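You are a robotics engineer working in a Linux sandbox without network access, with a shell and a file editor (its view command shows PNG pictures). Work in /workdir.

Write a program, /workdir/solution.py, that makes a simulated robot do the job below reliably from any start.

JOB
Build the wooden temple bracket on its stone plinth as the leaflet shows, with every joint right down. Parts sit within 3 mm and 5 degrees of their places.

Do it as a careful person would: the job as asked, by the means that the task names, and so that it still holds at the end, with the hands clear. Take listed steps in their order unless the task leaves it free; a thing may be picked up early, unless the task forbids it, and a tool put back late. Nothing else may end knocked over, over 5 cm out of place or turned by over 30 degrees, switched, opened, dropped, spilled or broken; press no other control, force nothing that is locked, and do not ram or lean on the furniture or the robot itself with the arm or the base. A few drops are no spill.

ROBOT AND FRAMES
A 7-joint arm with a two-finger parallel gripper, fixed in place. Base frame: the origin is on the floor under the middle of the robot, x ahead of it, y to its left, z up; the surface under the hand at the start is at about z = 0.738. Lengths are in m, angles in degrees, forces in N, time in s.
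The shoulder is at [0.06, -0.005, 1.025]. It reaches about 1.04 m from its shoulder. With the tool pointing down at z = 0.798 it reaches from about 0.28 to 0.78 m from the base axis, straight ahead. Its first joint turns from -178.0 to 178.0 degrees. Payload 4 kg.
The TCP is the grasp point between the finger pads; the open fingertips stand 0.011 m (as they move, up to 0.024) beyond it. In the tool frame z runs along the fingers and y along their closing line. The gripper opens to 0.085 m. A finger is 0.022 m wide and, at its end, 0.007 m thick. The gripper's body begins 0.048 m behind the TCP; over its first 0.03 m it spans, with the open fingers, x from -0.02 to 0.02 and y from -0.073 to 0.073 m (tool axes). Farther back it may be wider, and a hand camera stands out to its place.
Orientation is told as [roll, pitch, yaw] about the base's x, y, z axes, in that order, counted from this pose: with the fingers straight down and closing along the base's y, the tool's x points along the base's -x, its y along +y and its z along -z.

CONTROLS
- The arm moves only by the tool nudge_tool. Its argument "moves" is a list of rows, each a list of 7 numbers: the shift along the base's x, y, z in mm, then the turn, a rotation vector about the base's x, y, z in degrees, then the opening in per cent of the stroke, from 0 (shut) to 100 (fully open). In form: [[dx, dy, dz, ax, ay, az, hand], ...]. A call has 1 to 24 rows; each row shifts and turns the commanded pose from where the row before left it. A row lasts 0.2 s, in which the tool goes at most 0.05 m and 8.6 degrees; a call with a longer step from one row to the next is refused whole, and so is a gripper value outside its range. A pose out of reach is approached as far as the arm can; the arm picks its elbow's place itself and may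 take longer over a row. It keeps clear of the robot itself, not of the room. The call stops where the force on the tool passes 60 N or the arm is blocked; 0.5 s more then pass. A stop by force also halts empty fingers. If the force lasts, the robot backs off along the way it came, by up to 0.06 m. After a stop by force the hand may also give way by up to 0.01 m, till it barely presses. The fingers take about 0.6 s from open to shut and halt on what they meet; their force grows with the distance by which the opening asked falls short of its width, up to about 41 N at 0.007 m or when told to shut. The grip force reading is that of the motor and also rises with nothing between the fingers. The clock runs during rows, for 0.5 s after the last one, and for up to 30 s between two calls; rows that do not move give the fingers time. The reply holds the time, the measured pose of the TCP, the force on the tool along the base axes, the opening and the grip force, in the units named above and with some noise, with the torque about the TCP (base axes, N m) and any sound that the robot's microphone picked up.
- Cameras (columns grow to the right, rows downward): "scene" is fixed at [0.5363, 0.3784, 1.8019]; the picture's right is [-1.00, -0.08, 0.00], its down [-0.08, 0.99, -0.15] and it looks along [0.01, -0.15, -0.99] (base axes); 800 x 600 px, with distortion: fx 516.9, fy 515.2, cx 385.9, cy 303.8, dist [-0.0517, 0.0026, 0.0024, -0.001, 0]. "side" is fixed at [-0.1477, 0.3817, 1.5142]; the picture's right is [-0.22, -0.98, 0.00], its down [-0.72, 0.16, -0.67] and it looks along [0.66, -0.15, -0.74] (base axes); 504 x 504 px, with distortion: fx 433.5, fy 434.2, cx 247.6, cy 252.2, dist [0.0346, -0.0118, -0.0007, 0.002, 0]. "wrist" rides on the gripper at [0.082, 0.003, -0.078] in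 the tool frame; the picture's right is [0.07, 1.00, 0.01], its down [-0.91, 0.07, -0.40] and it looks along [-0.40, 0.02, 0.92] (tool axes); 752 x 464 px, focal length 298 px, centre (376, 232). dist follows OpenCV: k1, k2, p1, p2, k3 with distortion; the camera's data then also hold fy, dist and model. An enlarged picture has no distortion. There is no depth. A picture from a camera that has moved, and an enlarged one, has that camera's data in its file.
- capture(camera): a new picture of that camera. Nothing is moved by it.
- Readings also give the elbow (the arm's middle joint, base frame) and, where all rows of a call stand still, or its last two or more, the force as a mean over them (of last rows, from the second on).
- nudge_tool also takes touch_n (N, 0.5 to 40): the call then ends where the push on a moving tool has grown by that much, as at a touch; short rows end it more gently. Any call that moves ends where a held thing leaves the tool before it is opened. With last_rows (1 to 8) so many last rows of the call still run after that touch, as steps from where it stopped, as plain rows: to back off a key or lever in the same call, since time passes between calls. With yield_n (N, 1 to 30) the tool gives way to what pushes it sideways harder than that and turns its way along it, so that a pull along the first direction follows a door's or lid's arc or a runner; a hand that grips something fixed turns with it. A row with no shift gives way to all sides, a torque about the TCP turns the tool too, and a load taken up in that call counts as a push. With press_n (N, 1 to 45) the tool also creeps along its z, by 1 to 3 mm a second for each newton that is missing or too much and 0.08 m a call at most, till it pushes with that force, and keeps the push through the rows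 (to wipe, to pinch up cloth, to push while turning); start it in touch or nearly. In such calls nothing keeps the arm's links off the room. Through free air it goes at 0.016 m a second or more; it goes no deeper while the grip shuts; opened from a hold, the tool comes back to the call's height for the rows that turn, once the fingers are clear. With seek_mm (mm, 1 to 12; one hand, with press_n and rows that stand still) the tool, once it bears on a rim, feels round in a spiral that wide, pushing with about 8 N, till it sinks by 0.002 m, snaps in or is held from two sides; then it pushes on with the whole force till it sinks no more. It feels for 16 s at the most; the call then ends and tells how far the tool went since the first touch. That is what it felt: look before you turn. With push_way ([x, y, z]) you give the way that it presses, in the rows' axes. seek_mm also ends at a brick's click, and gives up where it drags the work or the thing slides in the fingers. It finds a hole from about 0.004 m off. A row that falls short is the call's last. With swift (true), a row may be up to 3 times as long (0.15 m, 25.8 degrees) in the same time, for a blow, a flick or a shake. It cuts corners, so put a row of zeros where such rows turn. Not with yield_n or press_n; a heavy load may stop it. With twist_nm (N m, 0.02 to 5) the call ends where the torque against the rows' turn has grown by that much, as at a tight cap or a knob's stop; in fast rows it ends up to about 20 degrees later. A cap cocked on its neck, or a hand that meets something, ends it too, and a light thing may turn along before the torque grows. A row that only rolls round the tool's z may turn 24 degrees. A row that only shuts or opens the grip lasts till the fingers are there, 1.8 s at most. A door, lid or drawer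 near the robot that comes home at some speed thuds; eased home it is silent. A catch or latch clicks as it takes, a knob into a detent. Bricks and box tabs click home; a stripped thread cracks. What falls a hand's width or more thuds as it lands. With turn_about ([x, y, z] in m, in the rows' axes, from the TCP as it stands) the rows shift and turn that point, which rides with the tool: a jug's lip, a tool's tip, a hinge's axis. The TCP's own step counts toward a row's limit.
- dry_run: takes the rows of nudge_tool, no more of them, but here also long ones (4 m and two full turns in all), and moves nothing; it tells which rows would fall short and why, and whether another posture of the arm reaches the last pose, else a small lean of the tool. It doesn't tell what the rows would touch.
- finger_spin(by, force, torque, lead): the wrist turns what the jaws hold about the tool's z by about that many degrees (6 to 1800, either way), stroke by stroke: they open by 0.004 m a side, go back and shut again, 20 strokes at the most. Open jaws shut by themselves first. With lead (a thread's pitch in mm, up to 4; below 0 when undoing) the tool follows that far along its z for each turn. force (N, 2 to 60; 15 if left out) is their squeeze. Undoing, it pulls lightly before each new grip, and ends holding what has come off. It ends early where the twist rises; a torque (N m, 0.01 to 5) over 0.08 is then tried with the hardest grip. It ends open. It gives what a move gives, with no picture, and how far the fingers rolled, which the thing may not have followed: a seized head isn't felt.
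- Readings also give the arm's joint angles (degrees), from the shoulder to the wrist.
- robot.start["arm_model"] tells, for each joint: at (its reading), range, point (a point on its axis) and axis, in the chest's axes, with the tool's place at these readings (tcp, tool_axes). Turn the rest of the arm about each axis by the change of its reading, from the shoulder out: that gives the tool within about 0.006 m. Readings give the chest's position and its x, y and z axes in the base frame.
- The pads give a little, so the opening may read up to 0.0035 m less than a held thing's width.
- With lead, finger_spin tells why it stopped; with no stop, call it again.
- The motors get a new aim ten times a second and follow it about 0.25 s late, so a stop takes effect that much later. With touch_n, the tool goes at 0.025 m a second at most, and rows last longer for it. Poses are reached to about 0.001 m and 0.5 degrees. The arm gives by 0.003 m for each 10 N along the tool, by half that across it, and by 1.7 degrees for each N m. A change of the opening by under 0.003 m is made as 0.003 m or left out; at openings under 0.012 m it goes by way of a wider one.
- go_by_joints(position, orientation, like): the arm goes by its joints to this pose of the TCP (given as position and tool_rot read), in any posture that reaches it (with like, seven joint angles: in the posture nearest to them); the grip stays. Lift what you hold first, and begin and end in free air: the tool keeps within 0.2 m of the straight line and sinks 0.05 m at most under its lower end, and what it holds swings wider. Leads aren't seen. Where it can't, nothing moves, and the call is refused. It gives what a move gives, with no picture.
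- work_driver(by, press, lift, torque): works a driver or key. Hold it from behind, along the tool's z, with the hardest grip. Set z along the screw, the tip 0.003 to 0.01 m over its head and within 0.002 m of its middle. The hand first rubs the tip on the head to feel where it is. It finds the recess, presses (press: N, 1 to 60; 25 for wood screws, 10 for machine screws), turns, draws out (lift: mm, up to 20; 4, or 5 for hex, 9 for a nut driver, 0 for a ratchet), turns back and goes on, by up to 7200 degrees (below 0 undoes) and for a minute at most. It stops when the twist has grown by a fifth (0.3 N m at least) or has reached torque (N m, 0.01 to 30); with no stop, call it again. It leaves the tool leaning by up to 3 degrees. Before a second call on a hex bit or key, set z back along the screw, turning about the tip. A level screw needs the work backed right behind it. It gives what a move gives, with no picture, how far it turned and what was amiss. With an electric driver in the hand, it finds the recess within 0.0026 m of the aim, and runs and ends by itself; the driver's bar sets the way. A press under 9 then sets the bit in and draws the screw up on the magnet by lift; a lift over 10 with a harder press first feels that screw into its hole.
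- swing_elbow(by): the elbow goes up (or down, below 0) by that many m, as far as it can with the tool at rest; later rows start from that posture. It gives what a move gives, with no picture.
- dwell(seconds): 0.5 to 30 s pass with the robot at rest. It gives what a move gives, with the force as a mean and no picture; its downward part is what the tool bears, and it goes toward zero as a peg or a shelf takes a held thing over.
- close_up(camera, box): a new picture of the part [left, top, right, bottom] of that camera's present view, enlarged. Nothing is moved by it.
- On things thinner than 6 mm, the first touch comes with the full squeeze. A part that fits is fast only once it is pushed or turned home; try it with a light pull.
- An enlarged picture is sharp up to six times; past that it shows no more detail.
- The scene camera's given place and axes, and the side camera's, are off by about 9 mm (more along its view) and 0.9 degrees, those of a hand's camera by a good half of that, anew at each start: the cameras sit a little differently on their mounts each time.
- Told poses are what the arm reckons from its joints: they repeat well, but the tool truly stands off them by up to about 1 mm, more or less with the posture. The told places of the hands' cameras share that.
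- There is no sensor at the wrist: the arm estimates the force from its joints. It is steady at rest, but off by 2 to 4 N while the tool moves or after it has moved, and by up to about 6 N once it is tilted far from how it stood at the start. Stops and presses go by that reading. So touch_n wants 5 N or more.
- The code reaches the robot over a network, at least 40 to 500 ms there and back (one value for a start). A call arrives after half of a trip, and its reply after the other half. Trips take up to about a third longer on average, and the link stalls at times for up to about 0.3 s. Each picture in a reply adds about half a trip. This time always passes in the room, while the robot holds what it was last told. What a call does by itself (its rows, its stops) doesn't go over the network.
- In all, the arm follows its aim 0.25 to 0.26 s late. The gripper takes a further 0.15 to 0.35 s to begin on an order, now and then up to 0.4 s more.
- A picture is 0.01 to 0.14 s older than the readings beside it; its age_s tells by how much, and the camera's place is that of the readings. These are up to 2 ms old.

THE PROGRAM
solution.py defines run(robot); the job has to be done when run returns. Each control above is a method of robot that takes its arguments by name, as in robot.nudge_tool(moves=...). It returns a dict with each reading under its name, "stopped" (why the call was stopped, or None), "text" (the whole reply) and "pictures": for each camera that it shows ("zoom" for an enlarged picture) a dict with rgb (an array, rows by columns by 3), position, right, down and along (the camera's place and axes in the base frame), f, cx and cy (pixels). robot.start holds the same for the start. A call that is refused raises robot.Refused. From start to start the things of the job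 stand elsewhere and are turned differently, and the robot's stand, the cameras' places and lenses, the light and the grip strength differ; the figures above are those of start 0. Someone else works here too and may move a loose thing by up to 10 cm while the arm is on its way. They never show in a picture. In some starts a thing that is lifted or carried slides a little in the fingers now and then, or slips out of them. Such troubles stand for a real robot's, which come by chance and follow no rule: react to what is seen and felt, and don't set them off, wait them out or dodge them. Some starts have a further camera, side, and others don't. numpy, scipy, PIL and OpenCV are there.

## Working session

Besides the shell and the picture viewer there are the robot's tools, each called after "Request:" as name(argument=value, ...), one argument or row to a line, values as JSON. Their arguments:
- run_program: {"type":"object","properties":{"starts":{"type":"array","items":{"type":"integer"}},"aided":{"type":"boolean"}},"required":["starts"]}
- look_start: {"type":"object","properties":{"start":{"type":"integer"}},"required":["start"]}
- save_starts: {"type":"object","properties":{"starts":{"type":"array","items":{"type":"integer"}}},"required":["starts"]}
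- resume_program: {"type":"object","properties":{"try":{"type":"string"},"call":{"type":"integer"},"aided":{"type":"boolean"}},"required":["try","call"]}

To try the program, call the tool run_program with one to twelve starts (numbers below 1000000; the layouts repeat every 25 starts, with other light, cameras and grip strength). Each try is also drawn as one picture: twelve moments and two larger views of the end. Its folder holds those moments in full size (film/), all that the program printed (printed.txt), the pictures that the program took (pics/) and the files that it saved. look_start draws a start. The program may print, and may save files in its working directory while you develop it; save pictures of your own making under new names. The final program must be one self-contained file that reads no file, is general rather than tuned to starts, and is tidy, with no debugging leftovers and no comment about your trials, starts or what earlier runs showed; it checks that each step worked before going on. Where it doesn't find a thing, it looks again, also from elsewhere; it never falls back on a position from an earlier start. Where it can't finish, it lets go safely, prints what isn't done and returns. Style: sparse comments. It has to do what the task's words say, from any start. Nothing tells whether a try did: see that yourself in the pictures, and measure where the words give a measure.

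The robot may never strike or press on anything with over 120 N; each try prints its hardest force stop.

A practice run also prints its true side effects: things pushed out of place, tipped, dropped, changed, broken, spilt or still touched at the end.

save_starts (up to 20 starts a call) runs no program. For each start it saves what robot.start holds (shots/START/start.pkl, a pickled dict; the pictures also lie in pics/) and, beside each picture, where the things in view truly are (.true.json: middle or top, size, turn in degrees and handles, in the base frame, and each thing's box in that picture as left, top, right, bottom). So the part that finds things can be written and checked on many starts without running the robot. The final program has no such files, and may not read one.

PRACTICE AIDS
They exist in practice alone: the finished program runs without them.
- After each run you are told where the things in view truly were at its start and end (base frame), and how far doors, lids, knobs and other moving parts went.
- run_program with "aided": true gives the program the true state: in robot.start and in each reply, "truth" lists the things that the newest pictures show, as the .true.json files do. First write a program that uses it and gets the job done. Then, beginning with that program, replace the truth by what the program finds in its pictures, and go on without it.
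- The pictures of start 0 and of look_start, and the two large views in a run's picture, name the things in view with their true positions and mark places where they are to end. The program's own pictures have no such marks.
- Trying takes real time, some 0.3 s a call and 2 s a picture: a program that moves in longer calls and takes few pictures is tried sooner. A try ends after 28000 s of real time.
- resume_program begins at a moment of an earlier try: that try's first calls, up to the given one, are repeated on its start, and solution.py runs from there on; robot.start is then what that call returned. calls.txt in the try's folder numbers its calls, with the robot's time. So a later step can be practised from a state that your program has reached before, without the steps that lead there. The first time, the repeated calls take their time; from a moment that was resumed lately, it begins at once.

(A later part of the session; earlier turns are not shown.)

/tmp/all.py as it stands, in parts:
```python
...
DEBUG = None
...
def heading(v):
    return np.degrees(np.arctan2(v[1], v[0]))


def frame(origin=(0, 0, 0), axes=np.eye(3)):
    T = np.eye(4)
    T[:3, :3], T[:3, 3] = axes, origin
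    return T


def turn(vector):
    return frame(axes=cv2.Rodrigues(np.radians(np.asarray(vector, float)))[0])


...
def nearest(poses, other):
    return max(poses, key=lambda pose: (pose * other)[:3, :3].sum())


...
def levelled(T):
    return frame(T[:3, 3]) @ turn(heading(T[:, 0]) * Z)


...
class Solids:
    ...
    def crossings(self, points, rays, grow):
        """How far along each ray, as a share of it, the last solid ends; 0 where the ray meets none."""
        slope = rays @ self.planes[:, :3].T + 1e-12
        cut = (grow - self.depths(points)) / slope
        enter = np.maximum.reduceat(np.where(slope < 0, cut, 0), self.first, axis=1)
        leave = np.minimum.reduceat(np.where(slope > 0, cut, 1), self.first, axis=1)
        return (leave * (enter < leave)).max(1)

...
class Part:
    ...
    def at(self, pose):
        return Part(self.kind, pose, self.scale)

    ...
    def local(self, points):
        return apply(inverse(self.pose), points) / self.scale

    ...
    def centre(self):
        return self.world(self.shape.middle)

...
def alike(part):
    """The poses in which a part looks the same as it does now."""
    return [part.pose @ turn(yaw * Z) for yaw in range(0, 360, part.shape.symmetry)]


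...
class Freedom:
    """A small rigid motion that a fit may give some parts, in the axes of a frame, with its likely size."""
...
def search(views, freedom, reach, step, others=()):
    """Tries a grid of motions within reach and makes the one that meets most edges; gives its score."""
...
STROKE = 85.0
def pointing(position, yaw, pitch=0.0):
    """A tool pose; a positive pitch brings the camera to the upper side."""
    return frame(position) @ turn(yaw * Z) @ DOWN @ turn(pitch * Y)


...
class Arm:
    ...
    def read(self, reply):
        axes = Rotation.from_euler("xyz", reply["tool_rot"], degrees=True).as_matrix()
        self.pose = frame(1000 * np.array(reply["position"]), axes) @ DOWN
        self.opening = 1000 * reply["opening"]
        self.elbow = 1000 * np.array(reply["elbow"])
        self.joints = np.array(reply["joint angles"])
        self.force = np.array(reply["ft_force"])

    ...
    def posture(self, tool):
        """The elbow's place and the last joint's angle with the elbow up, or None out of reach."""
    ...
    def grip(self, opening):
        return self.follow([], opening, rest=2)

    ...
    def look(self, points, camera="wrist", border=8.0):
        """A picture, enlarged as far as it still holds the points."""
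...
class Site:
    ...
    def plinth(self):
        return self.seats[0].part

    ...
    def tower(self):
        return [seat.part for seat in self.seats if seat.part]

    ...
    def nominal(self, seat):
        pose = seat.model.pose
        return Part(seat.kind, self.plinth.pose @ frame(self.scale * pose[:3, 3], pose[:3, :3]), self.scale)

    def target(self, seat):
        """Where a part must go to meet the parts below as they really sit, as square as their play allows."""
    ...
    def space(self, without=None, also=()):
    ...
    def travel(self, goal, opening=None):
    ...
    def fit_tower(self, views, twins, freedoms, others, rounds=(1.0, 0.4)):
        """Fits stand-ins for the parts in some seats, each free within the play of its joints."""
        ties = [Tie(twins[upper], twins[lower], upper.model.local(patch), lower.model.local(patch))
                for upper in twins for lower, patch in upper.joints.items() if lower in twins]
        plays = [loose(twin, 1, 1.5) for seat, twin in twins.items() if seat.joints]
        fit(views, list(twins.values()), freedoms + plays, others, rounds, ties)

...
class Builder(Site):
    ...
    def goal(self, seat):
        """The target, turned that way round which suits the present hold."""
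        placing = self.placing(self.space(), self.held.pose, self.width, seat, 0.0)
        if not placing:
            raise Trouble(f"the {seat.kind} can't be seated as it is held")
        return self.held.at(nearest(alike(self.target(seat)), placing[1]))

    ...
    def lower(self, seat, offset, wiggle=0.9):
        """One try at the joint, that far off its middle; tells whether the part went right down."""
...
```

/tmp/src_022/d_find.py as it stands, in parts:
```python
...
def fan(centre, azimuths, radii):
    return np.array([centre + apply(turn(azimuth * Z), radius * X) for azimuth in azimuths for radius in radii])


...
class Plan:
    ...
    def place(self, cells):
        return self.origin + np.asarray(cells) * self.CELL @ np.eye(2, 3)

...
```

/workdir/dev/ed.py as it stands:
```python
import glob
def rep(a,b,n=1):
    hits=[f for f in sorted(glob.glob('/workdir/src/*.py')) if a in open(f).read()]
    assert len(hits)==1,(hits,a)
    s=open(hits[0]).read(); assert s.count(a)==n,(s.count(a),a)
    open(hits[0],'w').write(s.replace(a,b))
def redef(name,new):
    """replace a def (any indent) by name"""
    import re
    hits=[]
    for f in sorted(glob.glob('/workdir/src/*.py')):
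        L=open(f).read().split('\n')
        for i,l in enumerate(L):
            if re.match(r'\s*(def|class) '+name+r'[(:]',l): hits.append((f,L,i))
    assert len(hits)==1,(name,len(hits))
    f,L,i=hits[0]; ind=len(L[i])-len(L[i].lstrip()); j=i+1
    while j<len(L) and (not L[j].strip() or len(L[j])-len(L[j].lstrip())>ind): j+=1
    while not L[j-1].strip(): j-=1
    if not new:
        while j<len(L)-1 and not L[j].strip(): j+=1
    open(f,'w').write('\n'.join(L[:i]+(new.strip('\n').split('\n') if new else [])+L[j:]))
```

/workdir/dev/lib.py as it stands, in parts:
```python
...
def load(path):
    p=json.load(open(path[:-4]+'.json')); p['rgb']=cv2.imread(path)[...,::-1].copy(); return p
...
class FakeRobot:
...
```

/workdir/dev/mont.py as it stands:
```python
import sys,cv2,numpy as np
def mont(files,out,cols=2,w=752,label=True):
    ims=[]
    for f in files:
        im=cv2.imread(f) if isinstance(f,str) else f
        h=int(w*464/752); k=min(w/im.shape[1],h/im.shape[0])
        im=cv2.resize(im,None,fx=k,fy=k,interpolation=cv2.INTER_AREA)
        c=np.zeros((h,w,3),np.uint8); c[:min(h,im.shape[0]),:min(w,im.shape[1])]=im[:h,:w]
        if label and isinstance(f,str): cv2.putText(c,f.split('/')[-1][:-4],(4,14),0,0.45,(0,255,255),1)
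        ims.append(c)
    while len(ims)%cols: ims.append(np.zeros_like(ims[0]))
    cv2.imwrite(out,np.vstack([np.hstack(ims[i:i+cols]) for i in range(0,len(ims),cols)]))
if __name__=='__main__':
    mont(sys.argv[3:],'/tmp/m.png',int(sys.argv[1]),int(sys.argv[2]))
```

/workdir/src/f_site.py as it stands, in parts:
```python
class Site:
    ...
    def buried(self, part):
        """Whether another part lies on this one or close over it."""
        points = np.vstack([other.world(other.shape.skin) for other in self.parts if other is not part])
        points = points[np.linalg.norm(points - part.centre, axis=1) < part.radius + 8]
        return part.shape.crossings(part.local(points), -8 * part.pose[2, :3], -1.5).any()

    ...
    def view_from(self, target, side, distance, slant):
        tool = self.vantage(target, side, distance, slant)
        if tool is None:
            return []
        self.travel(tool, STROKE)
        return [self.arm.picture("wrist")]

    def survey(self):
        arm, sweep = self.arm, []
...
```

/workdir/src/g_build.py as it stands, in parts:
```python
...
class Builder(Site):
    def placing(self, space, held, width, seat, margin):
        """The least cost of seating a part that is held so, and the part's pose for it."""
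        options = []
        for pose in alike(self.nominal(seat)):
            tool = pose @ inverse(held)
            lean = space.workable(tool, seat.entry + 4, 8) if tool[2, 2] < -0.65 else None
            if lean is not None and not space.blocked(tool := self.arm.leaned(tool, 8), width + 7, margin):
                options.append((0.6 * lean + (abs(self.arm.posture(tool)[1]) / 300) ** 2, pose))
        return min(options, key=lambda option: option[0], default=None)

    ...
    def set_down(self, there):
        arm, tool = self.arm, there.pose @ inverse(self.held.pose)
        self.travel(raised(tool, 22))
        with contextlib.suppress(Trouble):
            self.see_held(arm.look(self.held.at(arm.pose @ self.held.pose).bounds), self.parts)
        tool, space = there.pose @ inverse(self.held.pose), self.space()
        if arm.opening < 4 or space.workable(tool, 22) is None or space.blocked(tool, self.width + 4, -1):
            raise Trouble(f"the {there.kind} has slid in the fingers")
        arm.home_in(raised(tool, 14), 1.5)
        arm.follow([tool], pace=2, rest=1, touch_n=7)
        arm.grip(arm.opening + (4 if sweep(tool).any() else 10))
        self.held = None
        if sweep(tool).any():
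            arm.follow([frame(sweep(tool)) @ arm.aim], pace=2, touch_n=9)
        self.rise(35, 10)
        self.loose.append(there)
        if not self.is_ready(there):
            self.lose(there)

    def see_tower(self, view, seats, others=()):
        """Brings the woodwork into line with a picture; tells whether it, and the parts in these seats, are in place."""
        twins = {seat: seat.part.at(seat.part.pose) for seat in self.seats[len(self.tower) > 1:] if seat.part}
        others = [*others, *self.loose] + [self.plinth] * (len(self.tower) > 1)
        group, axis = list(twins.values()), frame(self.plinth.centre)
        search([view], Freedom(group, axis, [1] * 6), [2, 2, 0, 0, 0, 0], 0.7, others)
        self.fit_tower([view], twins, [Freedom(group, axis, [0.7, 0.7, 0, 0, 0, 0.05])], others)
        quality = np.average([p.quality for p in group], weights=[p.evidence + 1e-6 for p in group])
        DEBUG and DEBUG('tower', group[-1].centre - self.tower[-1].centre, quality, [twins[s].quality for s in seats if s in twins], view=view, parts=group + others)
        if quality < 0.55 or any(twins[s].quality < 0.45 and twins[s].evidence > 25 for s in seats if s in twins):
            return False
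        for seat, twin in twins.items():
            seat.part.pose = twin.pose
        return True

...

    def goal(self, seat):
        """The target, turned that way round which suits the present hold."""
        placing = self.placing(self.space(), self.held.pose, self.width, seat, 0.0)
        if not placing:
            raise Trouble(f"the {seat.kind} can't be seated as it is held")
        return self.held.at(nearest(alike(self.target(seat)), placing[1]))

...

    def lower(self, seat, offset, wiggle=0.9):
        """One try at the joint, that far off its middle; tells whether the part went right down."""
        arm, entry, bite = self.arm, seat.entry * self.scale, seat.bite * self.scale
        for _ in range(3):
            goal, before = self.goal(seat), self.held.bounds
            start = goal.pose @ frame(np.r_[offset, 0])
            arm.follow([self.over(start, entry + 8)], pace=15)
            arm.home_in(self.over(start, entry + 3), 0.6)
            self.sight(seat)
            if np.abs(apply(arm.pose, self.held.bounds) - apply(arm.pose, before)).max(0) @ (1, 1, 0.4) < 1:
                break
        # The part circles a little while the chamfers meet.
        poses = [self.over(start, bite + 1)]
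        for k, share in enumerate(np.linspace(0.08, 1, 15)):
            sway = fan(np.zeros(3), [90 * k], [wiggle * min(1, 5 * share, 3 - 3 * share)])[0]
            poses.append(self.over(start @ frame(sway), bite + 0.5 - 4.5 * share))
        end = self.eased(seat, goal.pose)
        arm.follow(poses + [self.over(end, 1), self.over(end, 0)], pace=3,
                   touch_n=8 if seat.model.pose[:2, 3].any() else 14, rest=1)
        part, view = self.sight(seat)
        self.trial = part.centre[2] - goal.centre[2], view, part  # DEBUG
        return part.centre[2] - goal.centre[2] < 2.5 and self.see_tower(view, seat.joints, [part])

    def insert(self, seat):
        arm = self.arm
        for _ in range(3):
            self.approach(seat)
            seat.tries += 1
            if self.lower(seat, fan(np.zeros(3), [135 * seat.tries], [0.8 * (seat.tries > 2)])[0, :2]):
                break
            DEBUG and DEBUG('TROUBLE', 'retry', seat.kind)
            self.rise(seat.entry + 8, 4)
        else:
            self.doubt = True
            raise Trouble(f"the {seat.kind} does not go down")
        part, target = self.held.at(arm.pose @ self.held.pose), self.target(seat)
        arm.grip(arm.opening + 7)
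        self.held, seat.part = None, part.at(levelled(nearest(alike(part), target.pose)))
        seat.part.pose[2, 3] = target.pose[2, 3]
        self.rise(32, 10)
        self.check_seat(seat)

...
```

```bash
cd /workdir/dev; cat > /tmp/e.py <<'E'
from ed import *
rep('''    def placing(self, space, held, width, seat, margin):
        """The least cost of seating a part that is held so, and the part's pose for it."""
        options = []
        for pose in alike(self.nominal(seat)):
''','''    def placing(self, space, held, width, seat, margin, like=None):
        """The least cost of seating a part that is held so, and the part's pose for it."""
        options, poses = [], alike(self.nominal(seat))
        for pose in poses if like is None else [nearest(poses, like)]:
''')
rep('''    def goal(self, seat):
        """The target, turned that way round which suits the present hold."""
        placing = self.placing(self.space(), self.held.pose, self.width, seat, 0.0)
''','''    def goal(self, seat, like=None):
        """The target, turned that way round which suits the present hold, or else most like the given pose."""
        placing = self.placing(self.space(), self.held.pose, self.width, seat, 0.0, like)
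''')
rep('goal, before = self.goal(seat), self.held.bounds','goal, before = self.goal(seat, arm.pose @ self.held.pose), self.held.bounds')
rep('def lower(self, seat, offset, wiggle=0.9):','def lower(self, seat, offset):')
rep('[wiggle * min(1','[0.9 * min(1')
rep('''        self.trial = part.centre[2] - goal.centre[2], view, part  # DEBUG
        return part.centre[2] - goal.centre[2] < 2.5 and self.see_tower(view, seat.joints, [part])
''','''        return part.centre[2] - goal.centre[2] < 2.5 and self.match_tower(view, seat.joints, [part])
''')
redef('see_tower','''
    def match_tower(self, view, seats, others):
        """The woodwork as a picture shows it; empty unless it, and the parts in these seats, are in place."""
        twins = {seat: seat.part.at(seat.part.pose) for seat in self.seats[len(self.tower) > 1:] if seat.part}
        others = [*others, *self.loose] + [self.plinth] * (len(self.tower) > 1)
        group, axis = list(twins.values()), frame(self.plinth.centre)
        search([view], Freedom(group, axis, [1] * 6), [2.8, 2.8, 0, 0, 0, 0], 0.7, others)
        self.fit_tower([view], twins, [Freedom(group, axis, [0.7, 0.7, 0, 0, 0, 0.05])], others)
        DEBUG and DEBUG('tower', group[-1].centre - self.tower[-1].centre, np.average([p.quality for p in group], weights=[p.evidence + 1e-6 for p in group]), [twins[s].quality for s in seats if s in twins], view=view, parts=group + others)
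        amiss = any(twins[s].quality < 0.45 and twins[s].evidence > 25 for s in seats if s in twins)
        return {} if amiss or sum(p.evidence * (0.6 - p.quality) for p in group) > 8 else twins

    def see_tower(self, view, seats, others=()):
        twins = self.match_tower(view, seats, others)
        for seat, twin in twins.items():
            seat.part.pose = twin.pose
        return bool(twins)
''')
rep('''        part, target = self.held.at(arm.pose @ self.held.pose), self.target(seat)
        arm.grip(arm.opening + 7)
        self.held, seat.part = None, part.at(levelled(nearest(alike(part), target.pose)))
        seat.part.pose[2, 3] = target.pose[2, 3]
''','''        part, target = self.held.at(arm.pose @ self.held.pose), self.target(seat).pose
        arm.grip(arm.opening + 7)
        yaw = heading(nearest(alike(part), target)[:, 0])
        self.held, seat.part = None, part.at(frame(target[:3, 3]) @ turn(yaw * Z))
''')
rep('part.radius + 8]\n        return part.shape.crossings(part.local(points), -8 * part','part.radius + 16]\n        return part.shape.crossings(part.local(points), -16 * part')
rep('''            self.travel(tool, STROKE)
            views.append(self.arm.look(fan(centre, range(0, 360, 30), [radius])))
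        return views
''','''            with contextlib.suppress(Trouble):
                self.travel(tool, STROKE)
                views.append(self.arm.look(fan(centre, range(0, 360, 30), [radius])))
        return views
''')
E
PYTHONPATH=. python /tmp/e.py; cd ..; grep -n "levelled\|between(" src/*.py | head; cat src/d_find.py
```

```text
src/a_geom.py:49:def turn_between(a, b):
src/a_geom.py:70:def between(a, b, share):
src/a_geom.py:82:def levelled(T):
src/a_geom.py:295:def gap_between(part, other):
src/d_find.py:64:    return best.at(levelled(best.pose))
src/e_plan.py:43:            bodies.append((self.arm.forearm, frame(wrist) @ turn_between(Z, posture[0] - wrist), margin))
src/e_plan.py:111:        found = [turn_between(apply(now, up), Z) @ now for up in ups
src/f_site.py:332:        attitude = turn_between(up * np.sign(up[2]), Z) @ frame(axes=part.pose[:3, :3])
src/g_build.py:378:        neighbours = (other for part in wanted for other in self.loose if gap_between(part, other) < 16)


HUES = {"wood": (-66, 34), "red": (-2, 30), "blue": (132, 40), "green": (-146, 34)}


def chroma(rgb):
    logs = np.log(rgb.astype(np.float32) + 8)
    return logs[..., ::2] - logs[..., 1:2]


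def colour_masks(rgb, grey, least=0.16):
    red, blue = np.moveaxis(chroma(rgb) - grey, -1, 0)
    hue, vivid = heading([red, blue]), np.hypot(red, blue) > least
    return {name: vivid & (np.abs(wrap(hue - middle)) < half) for name, (middle, half) in HUES.items()}


def tinged(rgb, grey, colour):
    masks = colour_masks(rgb, grey, 0.11)
    return masks["wood"] | masks["red"] if colour in ("wood", "red") else masks[colour]


def grey_of(view, table_points):
    """The colour that the bare table has in this view."""
    points = table_points[view.shows(table_points)]
    colours = view.sample(view.project(points)) if len(points) > 20 else view.rgb[::8, ::8].reshape(-1, 3)
    return np.median(chroma(colours), axis=0)


def fan(centre, azimuths, radii):
    return np.array([centre + apply(turn(azimuth * Z), radius * X) for azimuth in azimuths for radius in radii])


def plinths_in(view, grey, centre, reach):
    """Fits the plinth round each patch of wood that could be its tenon."""
    masks = colour_masks(cv2.GaussianBlur(view.rgb, (0, 0), 0.8), grey)
    vivid = np.any(list(masks.values()), axis=0)
    _, _, stats, middles = cv2.connectedComponentsWithStats((masks["wood"] | masks["red"]).astype(np.uint8))
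    for stat, middle in zip(stats[1:], middles[1:]):
        foot = view.ground(middle, centre[2] + 42) - 42 * Z
        width, height, side = np.array([stat[2], stat[3], np.sqrt(stat[4])]) * view.pixel_size(foot + 42 * Z)
        if not 12 < side < 34 or max(width, height) > 1.8 * side or np.linalg.norm(foot - centre) > reach:
            continue
        ring = fan(foot + SLAB * Z, range(0, 360, 15), (36, 48))
        ring = view.project(ring[view.shows(ring)]).astype(int)
        if len(ring) < 36 or vivid[ring[:, 1], ring[:, 0]].mean() > 0.3:
            continue
        trials = [Part("plinth", frame(foot) @ turn(yaw * Z), scale)
                  for yaw in range(0, 90, 15) for scale in (0.87, 0.93, 0.99, 1.05, 1.11)]
        best = max(trials, key=lambda part: search([view], loose(part, 1, 1), [3, 3, 0, 0, 0, 8], 3.0))
        fit([view], [best], [loose(best, 5, 5, 0, 0.7), ScaleFreedom([best], 0.05)], rounds=(2.5, 1.5, 0.8))
        if best.quality > 0.35:
            yield best


def find_plinth(views, table_points):
    """The plinth that most views agree on."""
    found = [part for view in views
             for part in plinths_in(view, grey_of(view, table_points), table_points.mean(0), 500)]
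    backing = [sum(other.quality - 0.3 for other in found if mismatch(part, other) < 30) for part in found]
    if max(backing, default=0) < 0.5:
        return None
    leader = found[int(np.argmax(backing))]
    best = max((part for part in found if mismatch(part, leader) < 30), key=lambda part: part.quality)
    return best.at(levelled(best.pose))


def aim_camera(view, seen, true):
    """Corrects a camera's mount so that things seen at some places come to lie at their true ones."""
    pixels = view.project(seen)

    def errors(twist):
        view.mount.error = frame(12 * twist[:3]) @ turn(0.7 * twist[3:])
        return np.r_[(view.project(true) - pixels).ravel() * view.pixel_size(true[0]), twist]

    errors(least_squares(errors, np.zeros(6), loss="soft_l1", f_scale=3).x)


def plaque_shares(plinth, views, table_points, others):
    """For each side of the plinth, how much of the plaque's place is golden; NaN for a side not seen."""
    shares = np.full(4, np.nan)
    for view, side in itertools.product(views, range(4)):
        spin = turn(90 * side * Z)
        points = plinth.world(apply(spin, box(span(30, 3), [-66], (10, 12, 14))))
        seen = view.shows(points, [plinth, *others])
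        if seen.mean() > 0.3 and unit(view.eye - points.mean(0)) @ (plinth.pose @ spin)[:3, 1] < -0.2:
            golden = colour_masks(view.sample(view.project(points[seen])), grey_of(view, table_points))["wood"]
            shares[side] = np.fmax(shares[side], golden.mean())
    return shares


def laid(kind, scale, attitude, spot):
    """A part with that attitude, lying on the spot."""
    part = Part(kind, attitude, scale)
    return part.at(frame(spot - np.r_[part.centre[:2], part.corners[:, 2].min()]) @ attitude)


def widened(mask, size):
    return cv2.dilate(mask, np.ones((size, size)))


def opened(mask, size):
    return cv2.morphologyEx(mask, cv2.MORPH_OPEN, np.ones((size, size)))


def closed(mask, size):
    return cv2.morphologyEx(mask, cv2.MORPH_CLOSE, np.ones((size, size)))


class Plan:
    """A view laid flat at one height: the patches of colour that no known part accounts for."""

    CELL = 2.0

    def __init__(self, view, grey, centre, reach, known, clutter):
        self.view, self.grey = view, grey
        self.origin, self.cells = centre - reach * (X + Y), int(2 * reach / self.CELL)
        quad = self.cells / 2 + np.float32([(-9, -9), (9, -9), (9, 9), (-9, 9)])
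        self.warp = cv2.getPerspectiveTransform(quad, view.project(self.place(quad)).astype(np.float32))
        masks = colour_masks(cv2.GaussianBlur(view.rgb, (0, 0), 0.8), grey)
        masks = {colour: self.flat(mask, 0) for colour, mask in masks.items()}
        pegs, floor = widened(masks["wood"], 3), widened(opened(masks["wood"] | masks["red"], 45), 3)
        self.masks = {colour: (mask if colour == "wood" else closed(mask | pegs & closed(mask, 11), 5)) & (1 - floor)
                      for colour, mask in masks.items()}
        self.hidden = self.flat(view.silhouette([]), 1)
        tall = clutter[clutter[:, 2] > centre[2] + 70]
        for cell in (view.ground(view.project(tall[view.shows(tall)]), centre[2]) - self.origin)[:, :2] / self.CELL:
            cv2.circle(self.hidden, cell.astype(int).tolist(), 7, 1, -1)
        self.account_for(known)

    def place(self, cells):
        return self.origin + np.asarray(cells) * self.CELL @ np.eye(2, 3)

    def flat(self, mask, outside):
        return cv2.warpPerspective(mask.astype(np.uint8), self.warp, (self.cells, self.cells), borderValue=outside,
                                   flags=cv2.WARP_INVERSE_MAP | cv2.INTER_NEAREST)

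    def account_for(self, parts):
        self.hidden |= widened(self.flat(self.view.silhouette(parts), 0), 3)

    def patches(self, colour):
        mask = opened(self.masks[colour] & (1 - self.hidden), 3)
        gap, most = (7, 25000) if colour in ("blue", "green") else (1, 8000)
        labels = cv2.connectedComponents(widened(mask, gap))[1] * mask
        areas = np.bincount(labels.ravel()) * self.CELL ** 2
        return [np.argwhere(labels == k)[:, ::-1] for k in range(1, len(areas)) if 250 < areas[k] < most]

    def match(self, patch, parts):
        """Shifts each part till its outline best covers the patch; gives the scores."""
        half = int(1.2 * parts[0].radius / self.CELL) + 5
        corner = patch.min(0) - 3 * half // 2
        size = np.ptp(patch, axis=0) + 3 * half + 1
        value = 0.55 * cv2.getRectSubPix(self.hidden, size, corner + (size - 1) / 2).astype(np.float32)
        value[tuple((patch - corner).T[::-1])] = 1
        scores = []
        for part in parts:
            shadow = self.view.ground(self.view.project(part.world(part.shape.body.corners)), self.origin[2])
            middle = (shadow.min(0) + shadow.max(0)) / 2
            outline = cv2.convexHull((8 * ((shadow - middle)[:, :2] / self.CELL + half)).astype(np.int32))
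            inner = cv2.fillConvexPoly(np.zeros((2 * half + 1,) * 2, np.float32), outline, 1, shift=3)
            rim = widened(inner, 9) - inner
            table = cv2.matchTemplate(value, inner / inner.sum() - 0.4 * rim / rim.sum(), cv2.TM_CCORR)
            _, score, _, cell = cv2.minMaxLoc(table)
            part.pose = frame(self.place(corner + cell + half) - middle) @ part.pose
            scores.append(score)
        return np.array(scores)


def colours_at(views, part, spots, others):
    """The colours that the views show at some spots of a part."""
    points, colours = part.world(spots), [np.zeros((0, 3))]
    for view in filter(lambda v: v.frames(part), views):
        seen = view.shows(points, view.near(part, [part, *others]))
        if seen.any():
            colours.append(view.sample(view.project(points[seen])))
    return np.vstack(colours)


class Palette:
    """The colours of the table and of the parts as the hand's camera shows them."""

    def __init__(self, views, parts, table_points):
        self.grey, self.tints = np.median([grey_of(view, table_points) for view in views], axis=0), {}
        for colour, (hue, _) in HUES.items():
            seen = [colours_at(views, p, p.shape.spots[0][1], parts) for p in parts if p.shape.colour == colour]
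            usual = 0.5 * apply(turn(hue * Z), X)[:2]
            self.tints[colour] = np.median(chroma(np.vstack(seen)), axis=0) - self.grey if seen else usual

    def mask(self, rgb, colour):
        tints, tint = chroma(rgb) - self.grey, self.tints[colour]
        vivid, like = (0.6, 0.96) if colour == "wood" else (0.4, 0.87)
        return (tints @ tint > vivid * tint @ tint) & (unit(tints) @ unit(tint) > like)


def colour_agreement(views, grey, part, others):
    """The share of a part in sight that has its colour, for its body or its pegs, whichever is worse."""
    hits = [tinged(colours_at(views, part, spots, others), grey, colour) for colour, spots in part.shape.spots]
    return min((hit.mean() for hit in hits if len(hit) >= 8), default=0.0)


def guesses(plan, patch, kind, scale, level):
    shape, spot = SHAPES[kind], np.r_[plan.place(patch.mean(0))[:2], level]
    period, step = (180, 3) if shape.is_bar else (30, 30) if kind == "column" else (90, 10)
    parts = [laid(kind, scale, turn(yaw * Z), spot) for yaw in range(0, period, step)]
    scores = plan.match(patch, parts)
    best = parts[scores.argmax()]
    return [best.at(best.pose @ turn(yaw * Z)) for yaw in range(0, shape.symmetry, period) if scores.max() > 0.5]


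def settle(views, part, others, reach, size_doubt=0.0):
    """Fits a part that lies on a level top, from a rough guess; a bar may be farther off along its length."""
    along, yaw = (reach + 9, 3) if part.shape.is_bar else (reach, 15)
    axes = frame(part.centre) @ turn(heading(part.pose[:, 0]) * Z)
    search(views, Freedom([part], axes, [1] * 6), [along, reach, 0, 0, 0, yaw], 1.4, others)
    scale = part.scale
    fit(views, [part], [loose(part, 3, 8), ScaleFreedom([part], size_doubt)], others, rounds=(1.2, 0.6))
    part.scale = scale


def identify(plan, close_views, wanted, scale, level, known):
    """Finds upright parts of the wanted kinds in a plan; close_views gives the pictures to judge a place by."""
    found, refused = [], set()
    for colour in HUES:
        kinds = [kind for kind in SHAPES if kind in wanted and SHAPES[kind].colour == colour]
        while kinds and (patches := [p for p in plan.patches(colour) if p.tobytes() not in refused]):
            patch, others = patches[0], known + found
            refused.add(patch.tobytes())
            if np.hypot(*plan.place(patch.mean(0))[:2]) > 1000:
                continue
            trials = [part for kind in kinds for part in guesses(plan, patch, kind, scale, level)]
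            views = close_views(np.vstack([part.bounds for part in trials])) if trials else []
            for part in trials:
                settle(views, part, others, 5, 0.01)
                part.quality *= min(1, 0.5 + 0.7 * colour_agreement(views, plan.grey, part, others), part.evidence / 12)
            best = max(trials, key=lambda part: part.quality + 0.0003 * part.radius, default=None)
            DEBUG and DEBUG('identify', trials)
            if best and best.quality > 0.62:
                found.append(best)
                plan.account_for([best])
    return found


def lumps(views, palette, colour, centre, radius, table, known):
    """Lumps of space, on or near the table or a known part, that have this colour in all views and are new."""
    step = max(radius / 40, 2.0)
    grid = centre + np.stack(np.meshgrid(*[span(radius, step)] * 3), -1)
    points = grid.reshape(-1, 3)
    votes, coloured = np.zeros(len(points), int), []
    for view in views:
        mask = opened(palette.mask(cv2.GaussianBlur(view.rgb, (0, 0), 1.2), colour).astype(np.uint8), 3)
        unknown = mask & (1 - widened(view.silhouette(known), 5))
        cells = tuple(np.clip(view.project(points) + 1.5, 0, view.size + 1).astype(int).T[::-1])
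        votes += np.pad(unknown, 1)[cells]
        coloured.append(np.pad(widened(mask, 3), 1)[cells] > 0)
    filled = (votes >= 2) & (points[:, 2] > table + 2)
    aloft = filled & (points[:, 2] > table + 60)
    filled[aloft] = cKDTree(np.vstack([p.world(p.shape.skin[::5]) for p in known])).query(points[aloft])[0] < 60
    for view, hits in zip(views, coloured):
        doubtful = filled & ~hits
        filled[doubtful] = ~view.shows(points[doubtful], known)
    labels, count = ndimage.label(ndimage.binary_dilation(filled.reshape(grid.shape[:3])))
    found = [points[filled][labels.ravel()[filled] == k] for k in range(1, count + 1)]
    return [lump for lump in found if 2500 < len(lump) * step ** 3 < 1e6]


def attitudes_for(lump, kind, level):
    """Attitudes to try for a part that makes this lump: those on a level top, or the leaning ones."""
    shape = SHAPES[kind]
    if shape.is_bar:
        axis = np.linalg.eigh(np.cov(lump.T))[1][:, 2]
        lying = turn(heading(axis) * Z) @ turn(-np.degrees(np.arcsin(axis[2])) * Y)
        return [lying @ turn(roll * X) for roll in np.arange(0, 360, 22.5) if (roll % 90 == 0) == level]
    if level:
        tilts = {0: 180, 90: 30} if kind == "column" else {0: 180, 63: 90, 90: 90, 180: 180}
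    else:
        tilts = {22: 45, 45: 30, 68: 22.5, 90: 22.5, 112: 22.5, 135: 30, 158: 45}
    return [turn(yaw * Z) @ turn(tilt * Y) @ turn(spin * Z) for tilt, step in tilts.items()
            for spin in np.arange(0, shape.symmetry, step) for yaw in range(0, 360 if tilt % 180 else shape.symmetry, 30)]


def recognise(views, grey, lump, kinds, scale, table, known):
    """The part that best accounts for a lump, however it lies; None if there is none."""
    results = []
    for level in (True, False):
        trials = {}
        for kind in kinds:
            for attitude in attitudes_for(lump, kind, level):
                part = laid(kind, scale, attitude, np.r_[lump.mean(0)[:2], table])
                part.pose = raised(part.pose, max(lump[:, 2].mean() - part.centre[2] - 3, 0))
                axes, tip = frame(part.centre), 0 if level else 8
                reach, step = [6, 6, 9, tip, tip, 15], part.radius / (12 if level else 8)
                if part.shape.is_bar:
                    axes, step = frame(part.centre, attitude[:3, :3]), 3.5
                    hidden = np.clip(part.radius - np.ptp(lump @ attitude[:3, 0]) / 2, 0, 40)
                    reach = [14 + hidden, 7, 7, 0, 4, 4]
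                trials[part] = search(views, Freedom([part], axes, [1] * 6), reach, step, known)
        for part in sorted(trials, key=trials.get, reverse=True)[:12 if level else 30]:
            fit(views, [part], [loose(part, 5, 10, 5, 8)], known, rounds=(2.5, 1.5, 0.8, 0.4))
            skin = part.world(part.shape.skin)
            sunk = max([table - skin[:, 2].min()] + [-np.percentile(p.shape.distance(p.local(skin)), 10) for p in known])
            part.quality *= min(1, 0.4 + 0.7 * colour_agreement(views, grey, part, known), part.evidence / 40)
            results += [part] * bool(sunk < 3)
        results.sort(key=lambda part: -part.quality)
        DEBUG and DEBUG('recognise', len(lump), [(p.quality, round(tilt_of(p.pose))) for p in results[:6]], view=views, parts=results[:1])
        if results and results[0].quality > (0.78 if level else 0.65):
            return results[0]
    return None


def stereo_points(first, second, table):
    """Places in space of the marks that two views both show."""
    pictures = [cv2.cvtColor(v.rgb, cv2.COLOR_RGB2GRAY) for v in (first, second)]
    marks = cv2.goodFeaturesToTrack(pictures[0], 2500, 0.004, 4, blockSize=5).reshape(-1, 2)
    marks = marks[first.shows(first.eye + 300 * first.rays(marks))]
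    quad = (first.centre + 60 * np.array([(-1, -1), (1, -1), (1, 1), (-1, 1)])).astype(np.float32)
    points, likeness = np.zeros((len(marks), 3)), np.zeros(len(marks))
    window = (marks[:, None] + box(span(5, 1), span(5, 1), [0])[:, :2]).astype(np.float32)

    def patches(picture, shift):
        values = cv2.remap(picture, window + shift[:, None], None, cv2.INTER_LINEAR).astype(float)
        return unit(values - values.mean(1, keepdims=True))

    for height in (30, 110, 170, 220):
        plane = cv2.getPerspectiveTransform(quad, second.project(first.ground(quad, table + height)).astype(np.float32))
        warped = cv2.warpPerspective(pictures[1], plane, tuple(first.size), flags=cv2.WARP_INVERSE_MAP | 1)
        moved = cv2.calcOpticalFlowPyrLK(pictures[0], warped, marks, None, winSize=(13, 13), maxLevel=2)[0]
        a, b = first.rays(marks), second.rays(cv2.perspectiveTransform(moved[None], plane)[0])
        base, normal = second.eye - first.eye, np.cross(a, b)
        depth = (np.cross(base, b) * normal).sum(1) / ((normal ** 2).sum(1) + 1e-12)
        meet = np.abs(unit(normal) @ base) < 0.6 * depth / first.f
        score = (patches(pictures[0], 0 * marks) * patches(warped, moved - marks)).sum(1) * meet
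        better = score > likeness
        points[better], likeness[better] = (first.eye + depth[:, None] * a)[better], score[better]
    return points[likeness > 0.85]


def find_clutter(views, table):
    """Points on whatever stands on the table, from a row of views."""
    pairs = list(zip(views, views[1:])) + list(zip(views[1:], views))
    points = np.vstack([stereo_points(a, b, table) for a, b in pairs])
    return crowded(points[(np.abs(points[:, 2] - table - 166) < 154) & (np.hypot(*points.T[:2]) < 1150)])


def crowded(points):
    return points[cKDTree(points).query_ball_point(points, 25, return_length=True) >= 6]
```

```bash
cd /workdir; cat src/b_fit.py
```

```text
class Mount:
    """The correction from a camera's told place to its true one."""

    def __init__(self):
        self.error = np.eye(4)


def told_pose(picture):
    u, _, vt = np.linalg.svd(np.array([picture["right"], picture["down"], picture["along"]]).T)
    return frame(1000 * np.array(picture["position"]), u @ vt)


class View:
    """A picture with its camera; the screen is the part of the robot that may stand in the way."""

    def __init__(self, picture, mount, screen=None):
        self.f, self.centre = picture["f"], np.array([picture["cx"], picture["cy"]], float)
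        self.matrix = np.array([[self.f, 0, self.centre[0]], [0, self.f, self.centre[1]], [0, 0, 1]])
        self.rgb = np.ascontiguousarray(picture["rgb"], np.uint8)
        self.size = np.array(self.rgb.shape[1::-1])
        if picture.get("dist") is not None:
            lens = self.matrix.copy()
            lens[1, 1] = picture.get("fy", self.f)
            self.rgb = cv2.undistort(self.rgb, lens, np.array(picture["dist"], float), None, self.matrix)
        self.told = told_pose(picture)
        self.mount, self.screen = mount, screen
        self.drift = np.zeros(3)

    @property
    def pose(self):
        pose = self.told @ self.mount.error
        pose[:3, 3] += self.drift
        return pose

    @property
    def eye(self):
        return self.pose[:3, 3]

    def project(self, points):
        q = apply(inverse(self.pose), points)
        return self.centre + self.f * q[..., :2] / np.maximum(q[..., 2:], 1.0)

    def rays(self, pixels):
        q = (np.asarray(pixels, float) - self.centre) / self.f
        return unit(np.concatenate([q, np.ones_like(q[..., :1])], axis=-1) @ self.pose[:3, :3].T)

    def ground(self, pixels, height):
        rays = self.rays(pixels)
        return self.eye + rays * ((height - self.eye[2]) / rays[..., 2])[..., None]

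    def pixel_size(self, point):
        return max(apply(inverse(self.pose), point)[2], 30.0) / self.f

    def frames(self, part):
        pixels = self.project(part.bounds)
        return (pixels.max(0) > 0).all() and (pixels.min(0) < self.size).all()

    def near(self, part, scenery):
        """Those of the scenery that could hide some of the part."""
        sights = np.array([p.centre for p in [part, *scenery]]) - self.eye
        sizes = np.arcsin(np.minimum([p.radius for p in [part, *scenery]] / np.linalg.norm(sights, axis=1), 1))
        apart = np.arccos(np.clip(unit(sights[1:]) @ unit(sights[0]), -1, 1))
        return list(itertools.compress(scenery, apart < sizes[1:] + sizes[0]))

    def silhouette(self, parts):
        mask = np.zeros(self.rgb.shape[:2], np.uint8)
        for part in filter(self.frames, parts):
            for solid in part.shape.solids:
                outline = cv2.convexHull((8 * self.project(part.world(solid))).astype(np.int32))
                cv2.fillConvexPoly(mask, outline, 1, shift=3)
        return mask

    def shows(self, points, parts=()):
        pixels = self.project(points)
        eye = self.eye
        seen = ((pixels > 3) & (pixels < self.size - 4)).all(1) & ((points - eye) @ self.pose[:3, 2] > 20)
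        if self.screen is not None and seen.any():
            seen[seen] = ~self.screen.hides(points[seen], eye, -0.7)
        for part in parts:
            if seen.any():
                seen[seen] = ~part.hides(points[seen], eye)
        return seen

    def sample(self, pixels):
        maps = pixels.reshape(len(pixels), -1, 2).astype(np.float32)
        colours = cv2.remap(self.rgb, maps, None, cv2.INTER_LINEAR, borderMode=cv2.BORDER_REPLICATE)
        return colours.reshape(pixels.shape[:-1] + (3,)).astype(np.float32)


class Trace:
    """A part's visible edge points in one view, with the picture's contrast across each."""

    def __init__(self, view, part, scenery, reach, stride):
        self.view, self.part = view, part
        shape = part.shape
        sight = part.local(view.eye) - shape.points
        left, right = (sight * shape.left).sum(1) > 0, (sight * shape.right).sum(1) > 0
        outline = (left != right) & shape.convex
        end_on = np.abs((unit(sight) * shape.ways).sum(1)) > 0.96
        index = np.flatnonzero((outline | (shape.sharp & (left | right))) & ~end_on)[::stride]
        index = index[view.shows(part.world(shape.points[index]), scenery)]
        self.count = len(index)
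        if not self.count:
            return
        self.index, self.outline = index, outline[index]
        # A bevelled edge shows its farther lip as the outline where the bevel itself is in sight.
        on_left = ((sight * (shape.left + shape.right)).sum(1) > 0) != left
        share = np.where(outline, on_left, 0.5)[:, None]
        self.points = (shape.points + share * shape.left_lip + (1 - share) * shape.right_lip)[index]
        self.weight = np.where(self.outline, 1.0, 0.5)
        world = part.world(self.points)
        self.origin = view.project(world)
        along = unit(view.project(part.world(self.points + 0.1 * shape.ways[index])) - self.origin)
        self.normal = along[:, ::-1] * (1, -1)
        self.mm = apply(inverse(view.pose), world)[:, 2] / view.f
        self.pixel = float(np.median(self.mm))
        self.half = int(reach / self.pixel) + 4
        steps = np.arange(-self.half - 1, self.half + 2)
        line = self.origin[:, None] + steps[:, None] * self.normal[:, None]
        colours = np.mean([view.sample(line + k * along[:, None]) for k in (-2, -1, 0, 1, 2)], axis=0)
        change = ndimage.gaussian_filter1d(colours, 0.9, axis=1, order=1, mode="nearest")[:, 1:-1]
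        grey = change.mean(2)
        level = ndimage.uniform_filter1d(colours.mean(2), 15, axis=1, mode="nearest")[:, 1:-1]
        self.contrast = np.sqrt(grey ** 2 + 2 * ((change - grey[..., None]) ** 2).sum(2)) / (level + 30)
        usual = 0.012 if shape.colour == "stone" else 0.025
        excess = np.maximum(self.contrast - max(2.5 * np.percentile(self.contrast, 35), usual / 4), 0)
        self.strength = excess / (excess + usual)
        before, here, after = self.contrast[:, :-2], self.contrast[:, 1:-1], self.contrast[:, 2:]
        self.peaks = self.strength[:, 1:-1] * ((here > before) & (here >= after))
        self.places = steps[2:-2] + np.clip(0.5 * (after - before) / np.maximum(2 * here - before - after, 1e-9), -1, 1)

    def offsets(self, world):
        return ((self.view.project(world) - self.origin) * self.normal).sum(-1)

    def slopes(self, world):
        """Pixels across the edge for each mm that a point moves in the base frame."""
        pose = self.view.pose
        q = apply(inverse(pose), world)
        slope = np.c_[self.normal, -(self.normal * q[:, :2]).sum(1) / q[:, 2]]
        return (slope * self.view.f / q[:, 2:]) @ pose[:3, :3].T

    def match(self, world, tolerance):
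        """Gives the way to the likeliest picture edge, in mm, and how far to trust it."""
        gaps = (self.places - self.offsets(world)[:, None]) * self.mm[:, None]
        trust = self.peaks * np.exp(-0.5 * (gaps / max(tolerance, 0.8 * self.pixel)) ** 2)
        best = np.arange(self.count), trust.argmax(1)
        return gaps[best], trust[best]

    def agreement(self):
        """Sums of matched and of all edge weight, apart for edges along and across the part."""
        trust = self.match(self.part.world(self.points), 0.3)[1]
        weight = np.where(self.outline, 1.0, 0.25)
        lengthwise = (np.abs(self.part.shape.ways[self.index, 0]) > 0.7).astype(int)
        return np.array([np.bincount(lengthwise, w, 2) for w in (weight * np.minimum(trust / 0.4, 1), weight)])


def trace_all(views, parts, others, reach, stride=1):
    scenery = list(parts) + [p for p in others if p not in parts]
    traces = [Trace(view, part, view.near(part, scenery), reach, stride)
              for view in views for part in parts if view.frames(part)]
    return [t for t in traces if t.count >= 6]


class Freedom:
    """A small rigid motion that a fit may give some parts, in the axes of a frame, with its likely size."""

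    def __init__(self, parts, axes, spread):
        self.parts, self.axes, self.spread = list(parts), axes, np.array(spread, float) + 1e-5
        self.total = np.zeros(len(self.spread))

    def affects(self, trace):
        return trace.part in self.parts

    def columns(self, trace, world, slopes):
        return self.twist_columns(self.axes, world, slopes)

    @staticmethod
    def twist_columns(axes, world, slopes):
        return np.c_[slopes @ axes[:3, :3], np.radians(np.cross(world - axes[:3, 3], slopes) @ axes[:3, :3])]

    def motion(self, step):
        shift, spin = step.reshape(2, 3) @ self.axes[:3, :3].T
        return frame(shift) @ about(self.axes[:3, 3], turn(spin))

    def advance(self, step):
        motion = self.motion(step)
        for part in self.parts:
            part.pose = motion @ part.pose
        self.axes = self.axes @ frame(step[:3])


class MountFreedom(Freedom):
    def __init__(self, mount, spread):
        super().__init__([], None, spread)
        self.mount = mount

    def affects(self, trace):
        return trace.view.mount is self.mount

    def columns(self, trace, world, slopes):
        return -self.twist_columns(trace.view.pose, world, slopes)

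    def advance(self, step):
        self.mount.error = self.mount.error @ frame(step[:3]) @ turn(step[3:])


class DriftFreedom(Freedom):
    """The arm's own error of place in the posture where some views were taken."""

    def __init__(self, views, spread):
        super().__init__([], None, [spread] * 3)
        self.views, self.total = views, views[0].drift.copy()

    def affects(self, trace):
        return trace.view in self.views

    def columns(self, trace, world, slopes):
        return -slopes

    def advance(self, step):
        for view in self.views:
            view.drift = view.drift + step


class ScaleFreedom(Freedom):
    def __init__(self, parts, spread):
        super().__init__(parts, None, [spread])

    def columns(self, trace, world, slopes):
        return ((world - trace.part.pose[:3, 3]) * slopes).sum(1, keepdims=True)

    def advance(self, step):
        for part in self.parts:
            part.scale *= 1 + step[0]


def loose(part, shift, yaw, height=0.0, tilt=0.0):
    return Freedom([part], frame(part.centre), [shift, shift, height, tilt, tilt, yaw])


class Tie:
    """A joint that keeps two parts together within its play; a bar may slide along a block's groove."""

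    def __init__(self, upper, lower, on_upper, on_lower):
        ways = [Y] if upper.shape.is_bar and not lower.shape.is_bar else [X, Y]
        self.upper, self.lower, self.ways = upper, lower, np.repeat(ways, len(on_upper), axis=0) @ upper.pose[:3, :3].T
        self.on_upper, self.on_lower = np.tile([on_upper, on_lower], (len(ways), 1))
        self.slack = np.clip(self.gaps(), -0.6, 0.6)

    def gaps(self):
        return ((self.lower.world(self.on_lower) - self.upper.world(self.on_upper)) * self.ways).sum(1)

    def columns(self, freedom):
        sign = (self.upper in freedom.parts) - (self.lower in freedom.parts)
        if not sign:
            return np.zeros((len(self.ways), len(freedom.spread)))
        return sign * freedom.columns(None, self.upper.world(self.on_upper), self.ways)


def fit(views, parts, freedoms, others=(), rounds=(1.0, 0.4), ties=()):
    """Moves the freedoms till the parts' edges lie on the pictures' edges, and rates each part."""
    bounds = np.cumsum([0] + [len(f.spread) for f in freedoms])
    slots = [np.arange(a, b) for a, b in zip(bounds, bounds[1:])]
    stiffness = np.concatenate([f.spread for f in freedoms]) ** -2
    for start in rounds:
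        traces = trace_all(views, parts, others, 3 * start + 1)
        for tolerance in start * np.array([1, 1, 0.8, 0.65, 0.5, 0.5]):
            lhs, rhs = np.diag(stiffness), -stiffness * np.concatenate([f.total for f in freedoms])
            for trace in traces:
                active = [i for i, f in enumerate(freedoms) if f.affects(trace)]
                if active:
                    world = trace.part.world(trace.points)
                    gaps, trust = trace.match(world, tolerance)
                    slopes = trace.slopes(world) * trace.mm[:, None]
                    J = np.hstack([freedoms[i].columns(trace, world, slopes) for i in active])
                    weighted = J.T * (trust * trace.weight / (0.3 ** 2 + (0.7 * trace.pixel) ** 2))
                    index = np.concatenate([slots[i] for i in active])
                    lhs[np.ix_(index, index)] += weighted @ J
                    rhs[index] += weighted @ gaps
            for tie in ties:
                J = np.hstack([tie.columns(freedom) for freedom in freedoms])
                lhs += J.T @ J / 0.4 ** 2
                rhs += J.T @ (tie.gaps() - tie.slack) / 0.4 ** 2
            step = np.linalg.solve(lhs, rhs)
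            for freedom, slot in zip(freedoms, slots):
                freedom.advance(step[slot])
                freedom.total += step[slot]
    for part in parts:
        matched, total = sum((t.agreement() for t in traces if t.part is part), np.zeros((2, 2)))
        share = np.sqrt(total)
        part.evidence = total.sum()
        part.quality = float((matched / (total + 1e-9)) @ share / (share.sum() + 1e-9))


def search(views, freedom, reach, step, others=()):
    """Tries a grid of motions within reach and makes the one that meets most edges; gives its score."""
    reach = np.array(reach, float)
    corners = apply(inverse(freedom.axes), np.vstack([p.corners for p in freedom.parts]))
    levers = [np.radians(np.linalg.norm(np.delete(corners, k, axis=1), axis=1).max()) for k in range(3)]
    steps = step / np.array([1, 1, 1] + levers)
    travel = np.linalg.norm(reach[:3]) + reach[3:] @ levers
    stride = 1 + sum(len(p.shape.points) for p in freedom.parts) // 500
    traces = trace_all(views, freedom.parts, others, 1.2 * travel + step, stride)
    grid = np.stack(np.meshgrid(*map(span, reach, steps), indexing="ij"), -1).reshape(-1, 6).astype(np.float32)
    scores, total = np.zeros(len(grid)), 5.0
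    for trace in traces:
        world = trace.part.world(trace.points)
        J = freedom.columns(trace, world, trace.slopes(world)).astype(np.float32)
        width = max(0.7 * step / trace.pixel, 0.8)
        bell = np.exp(-0.5 * (span(2 * width, 1) / width) ** 2)
        peaks = np.pad(trace.peaks, ((0, 0), (1, 1)))
        table = np.exp(ndimage.grey_dilation(np.log(peaks + 1e-4), structure=np.log(bell)[None])).astype(np.float32)
        rows = np.arange(trace.count) * table.shape[1]
        for k in range(0, len(grid), 4000):
            cells = np.clip(grid[k:k + 4000] @ J.T + (trace.half + 0.5), 0, 2 * trace.half).astype(np.int32)
            scores[k:k + 4000] += table.ravel()[cells + rows] @ trace.weight.astype(np.float32)
        total += trace.weight.sum()
    scores = scores / total - 0.01 * ((grid / (reach + 1e-9)) ** 2).sum(1)
    freedom.advance(grid[scores.argmax()].astype(float))
    return scores.max()
```

```bash
cd /workdir; grep -c " via" runs/02[123]*/debug.txt | grep -v ":0"; cat > /tmp/s.py <<'E'
exec(open('/workdir/dev/lib.py').read())
st,log=pickle.load(open('/workdir/runs/023_start10/log.pkl','rb'))[:2]
arm=Arm(FakeRobot(st))
for y in (0,90,180,-90):
    T=pointing([540,0,1030],y); print(y,T[:3,0],arm.posture(T), pointing([540,0,1030],y,30)[:3,2])
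print(st['arm_model']['range'])
E
python /tmp/s.py; grep -h "=== drag" runs/02*/debug.txt
```

```text
runs/022_start15/debug.txt:4
runs/022_start24/debug.txt:9
0 [-1.  0.  0.] (array([ 233.61,   -0.97, 1410.23]), np.float64(179.8190284618537)) [-0.5   0.   -0.87]
90 [-0. -1.  0.] (array([ 233.61,   -0.97, 1410.23]), np.float64(-90.18097153814631)) [-0.   -0.5  -0.87]
180 [ 1. -0.  0.] (array([ 233.61,   -0.97, 1410.23]), np.float64(-0.18097153814631253)) [ 0.5  -0.   -0.87]
-90 [-0.  1.  0.] (array([ 233.61,   -0.97, 1410.23]), np.float64(89.8190284618537)) [-0.    0.5  -0.87]
[[-175.0, 175.0], [-126.0, 126.0], [-175.0, 175.0], [2.0, 145.0], [-175.0, 175.0], [-117.0, 117.0], [-175.0, 175.0]]
388  694  665 === drag grooved block [859.08 103.89 754.57] (20.00 [-95.05 -73.25   0.  ])
```

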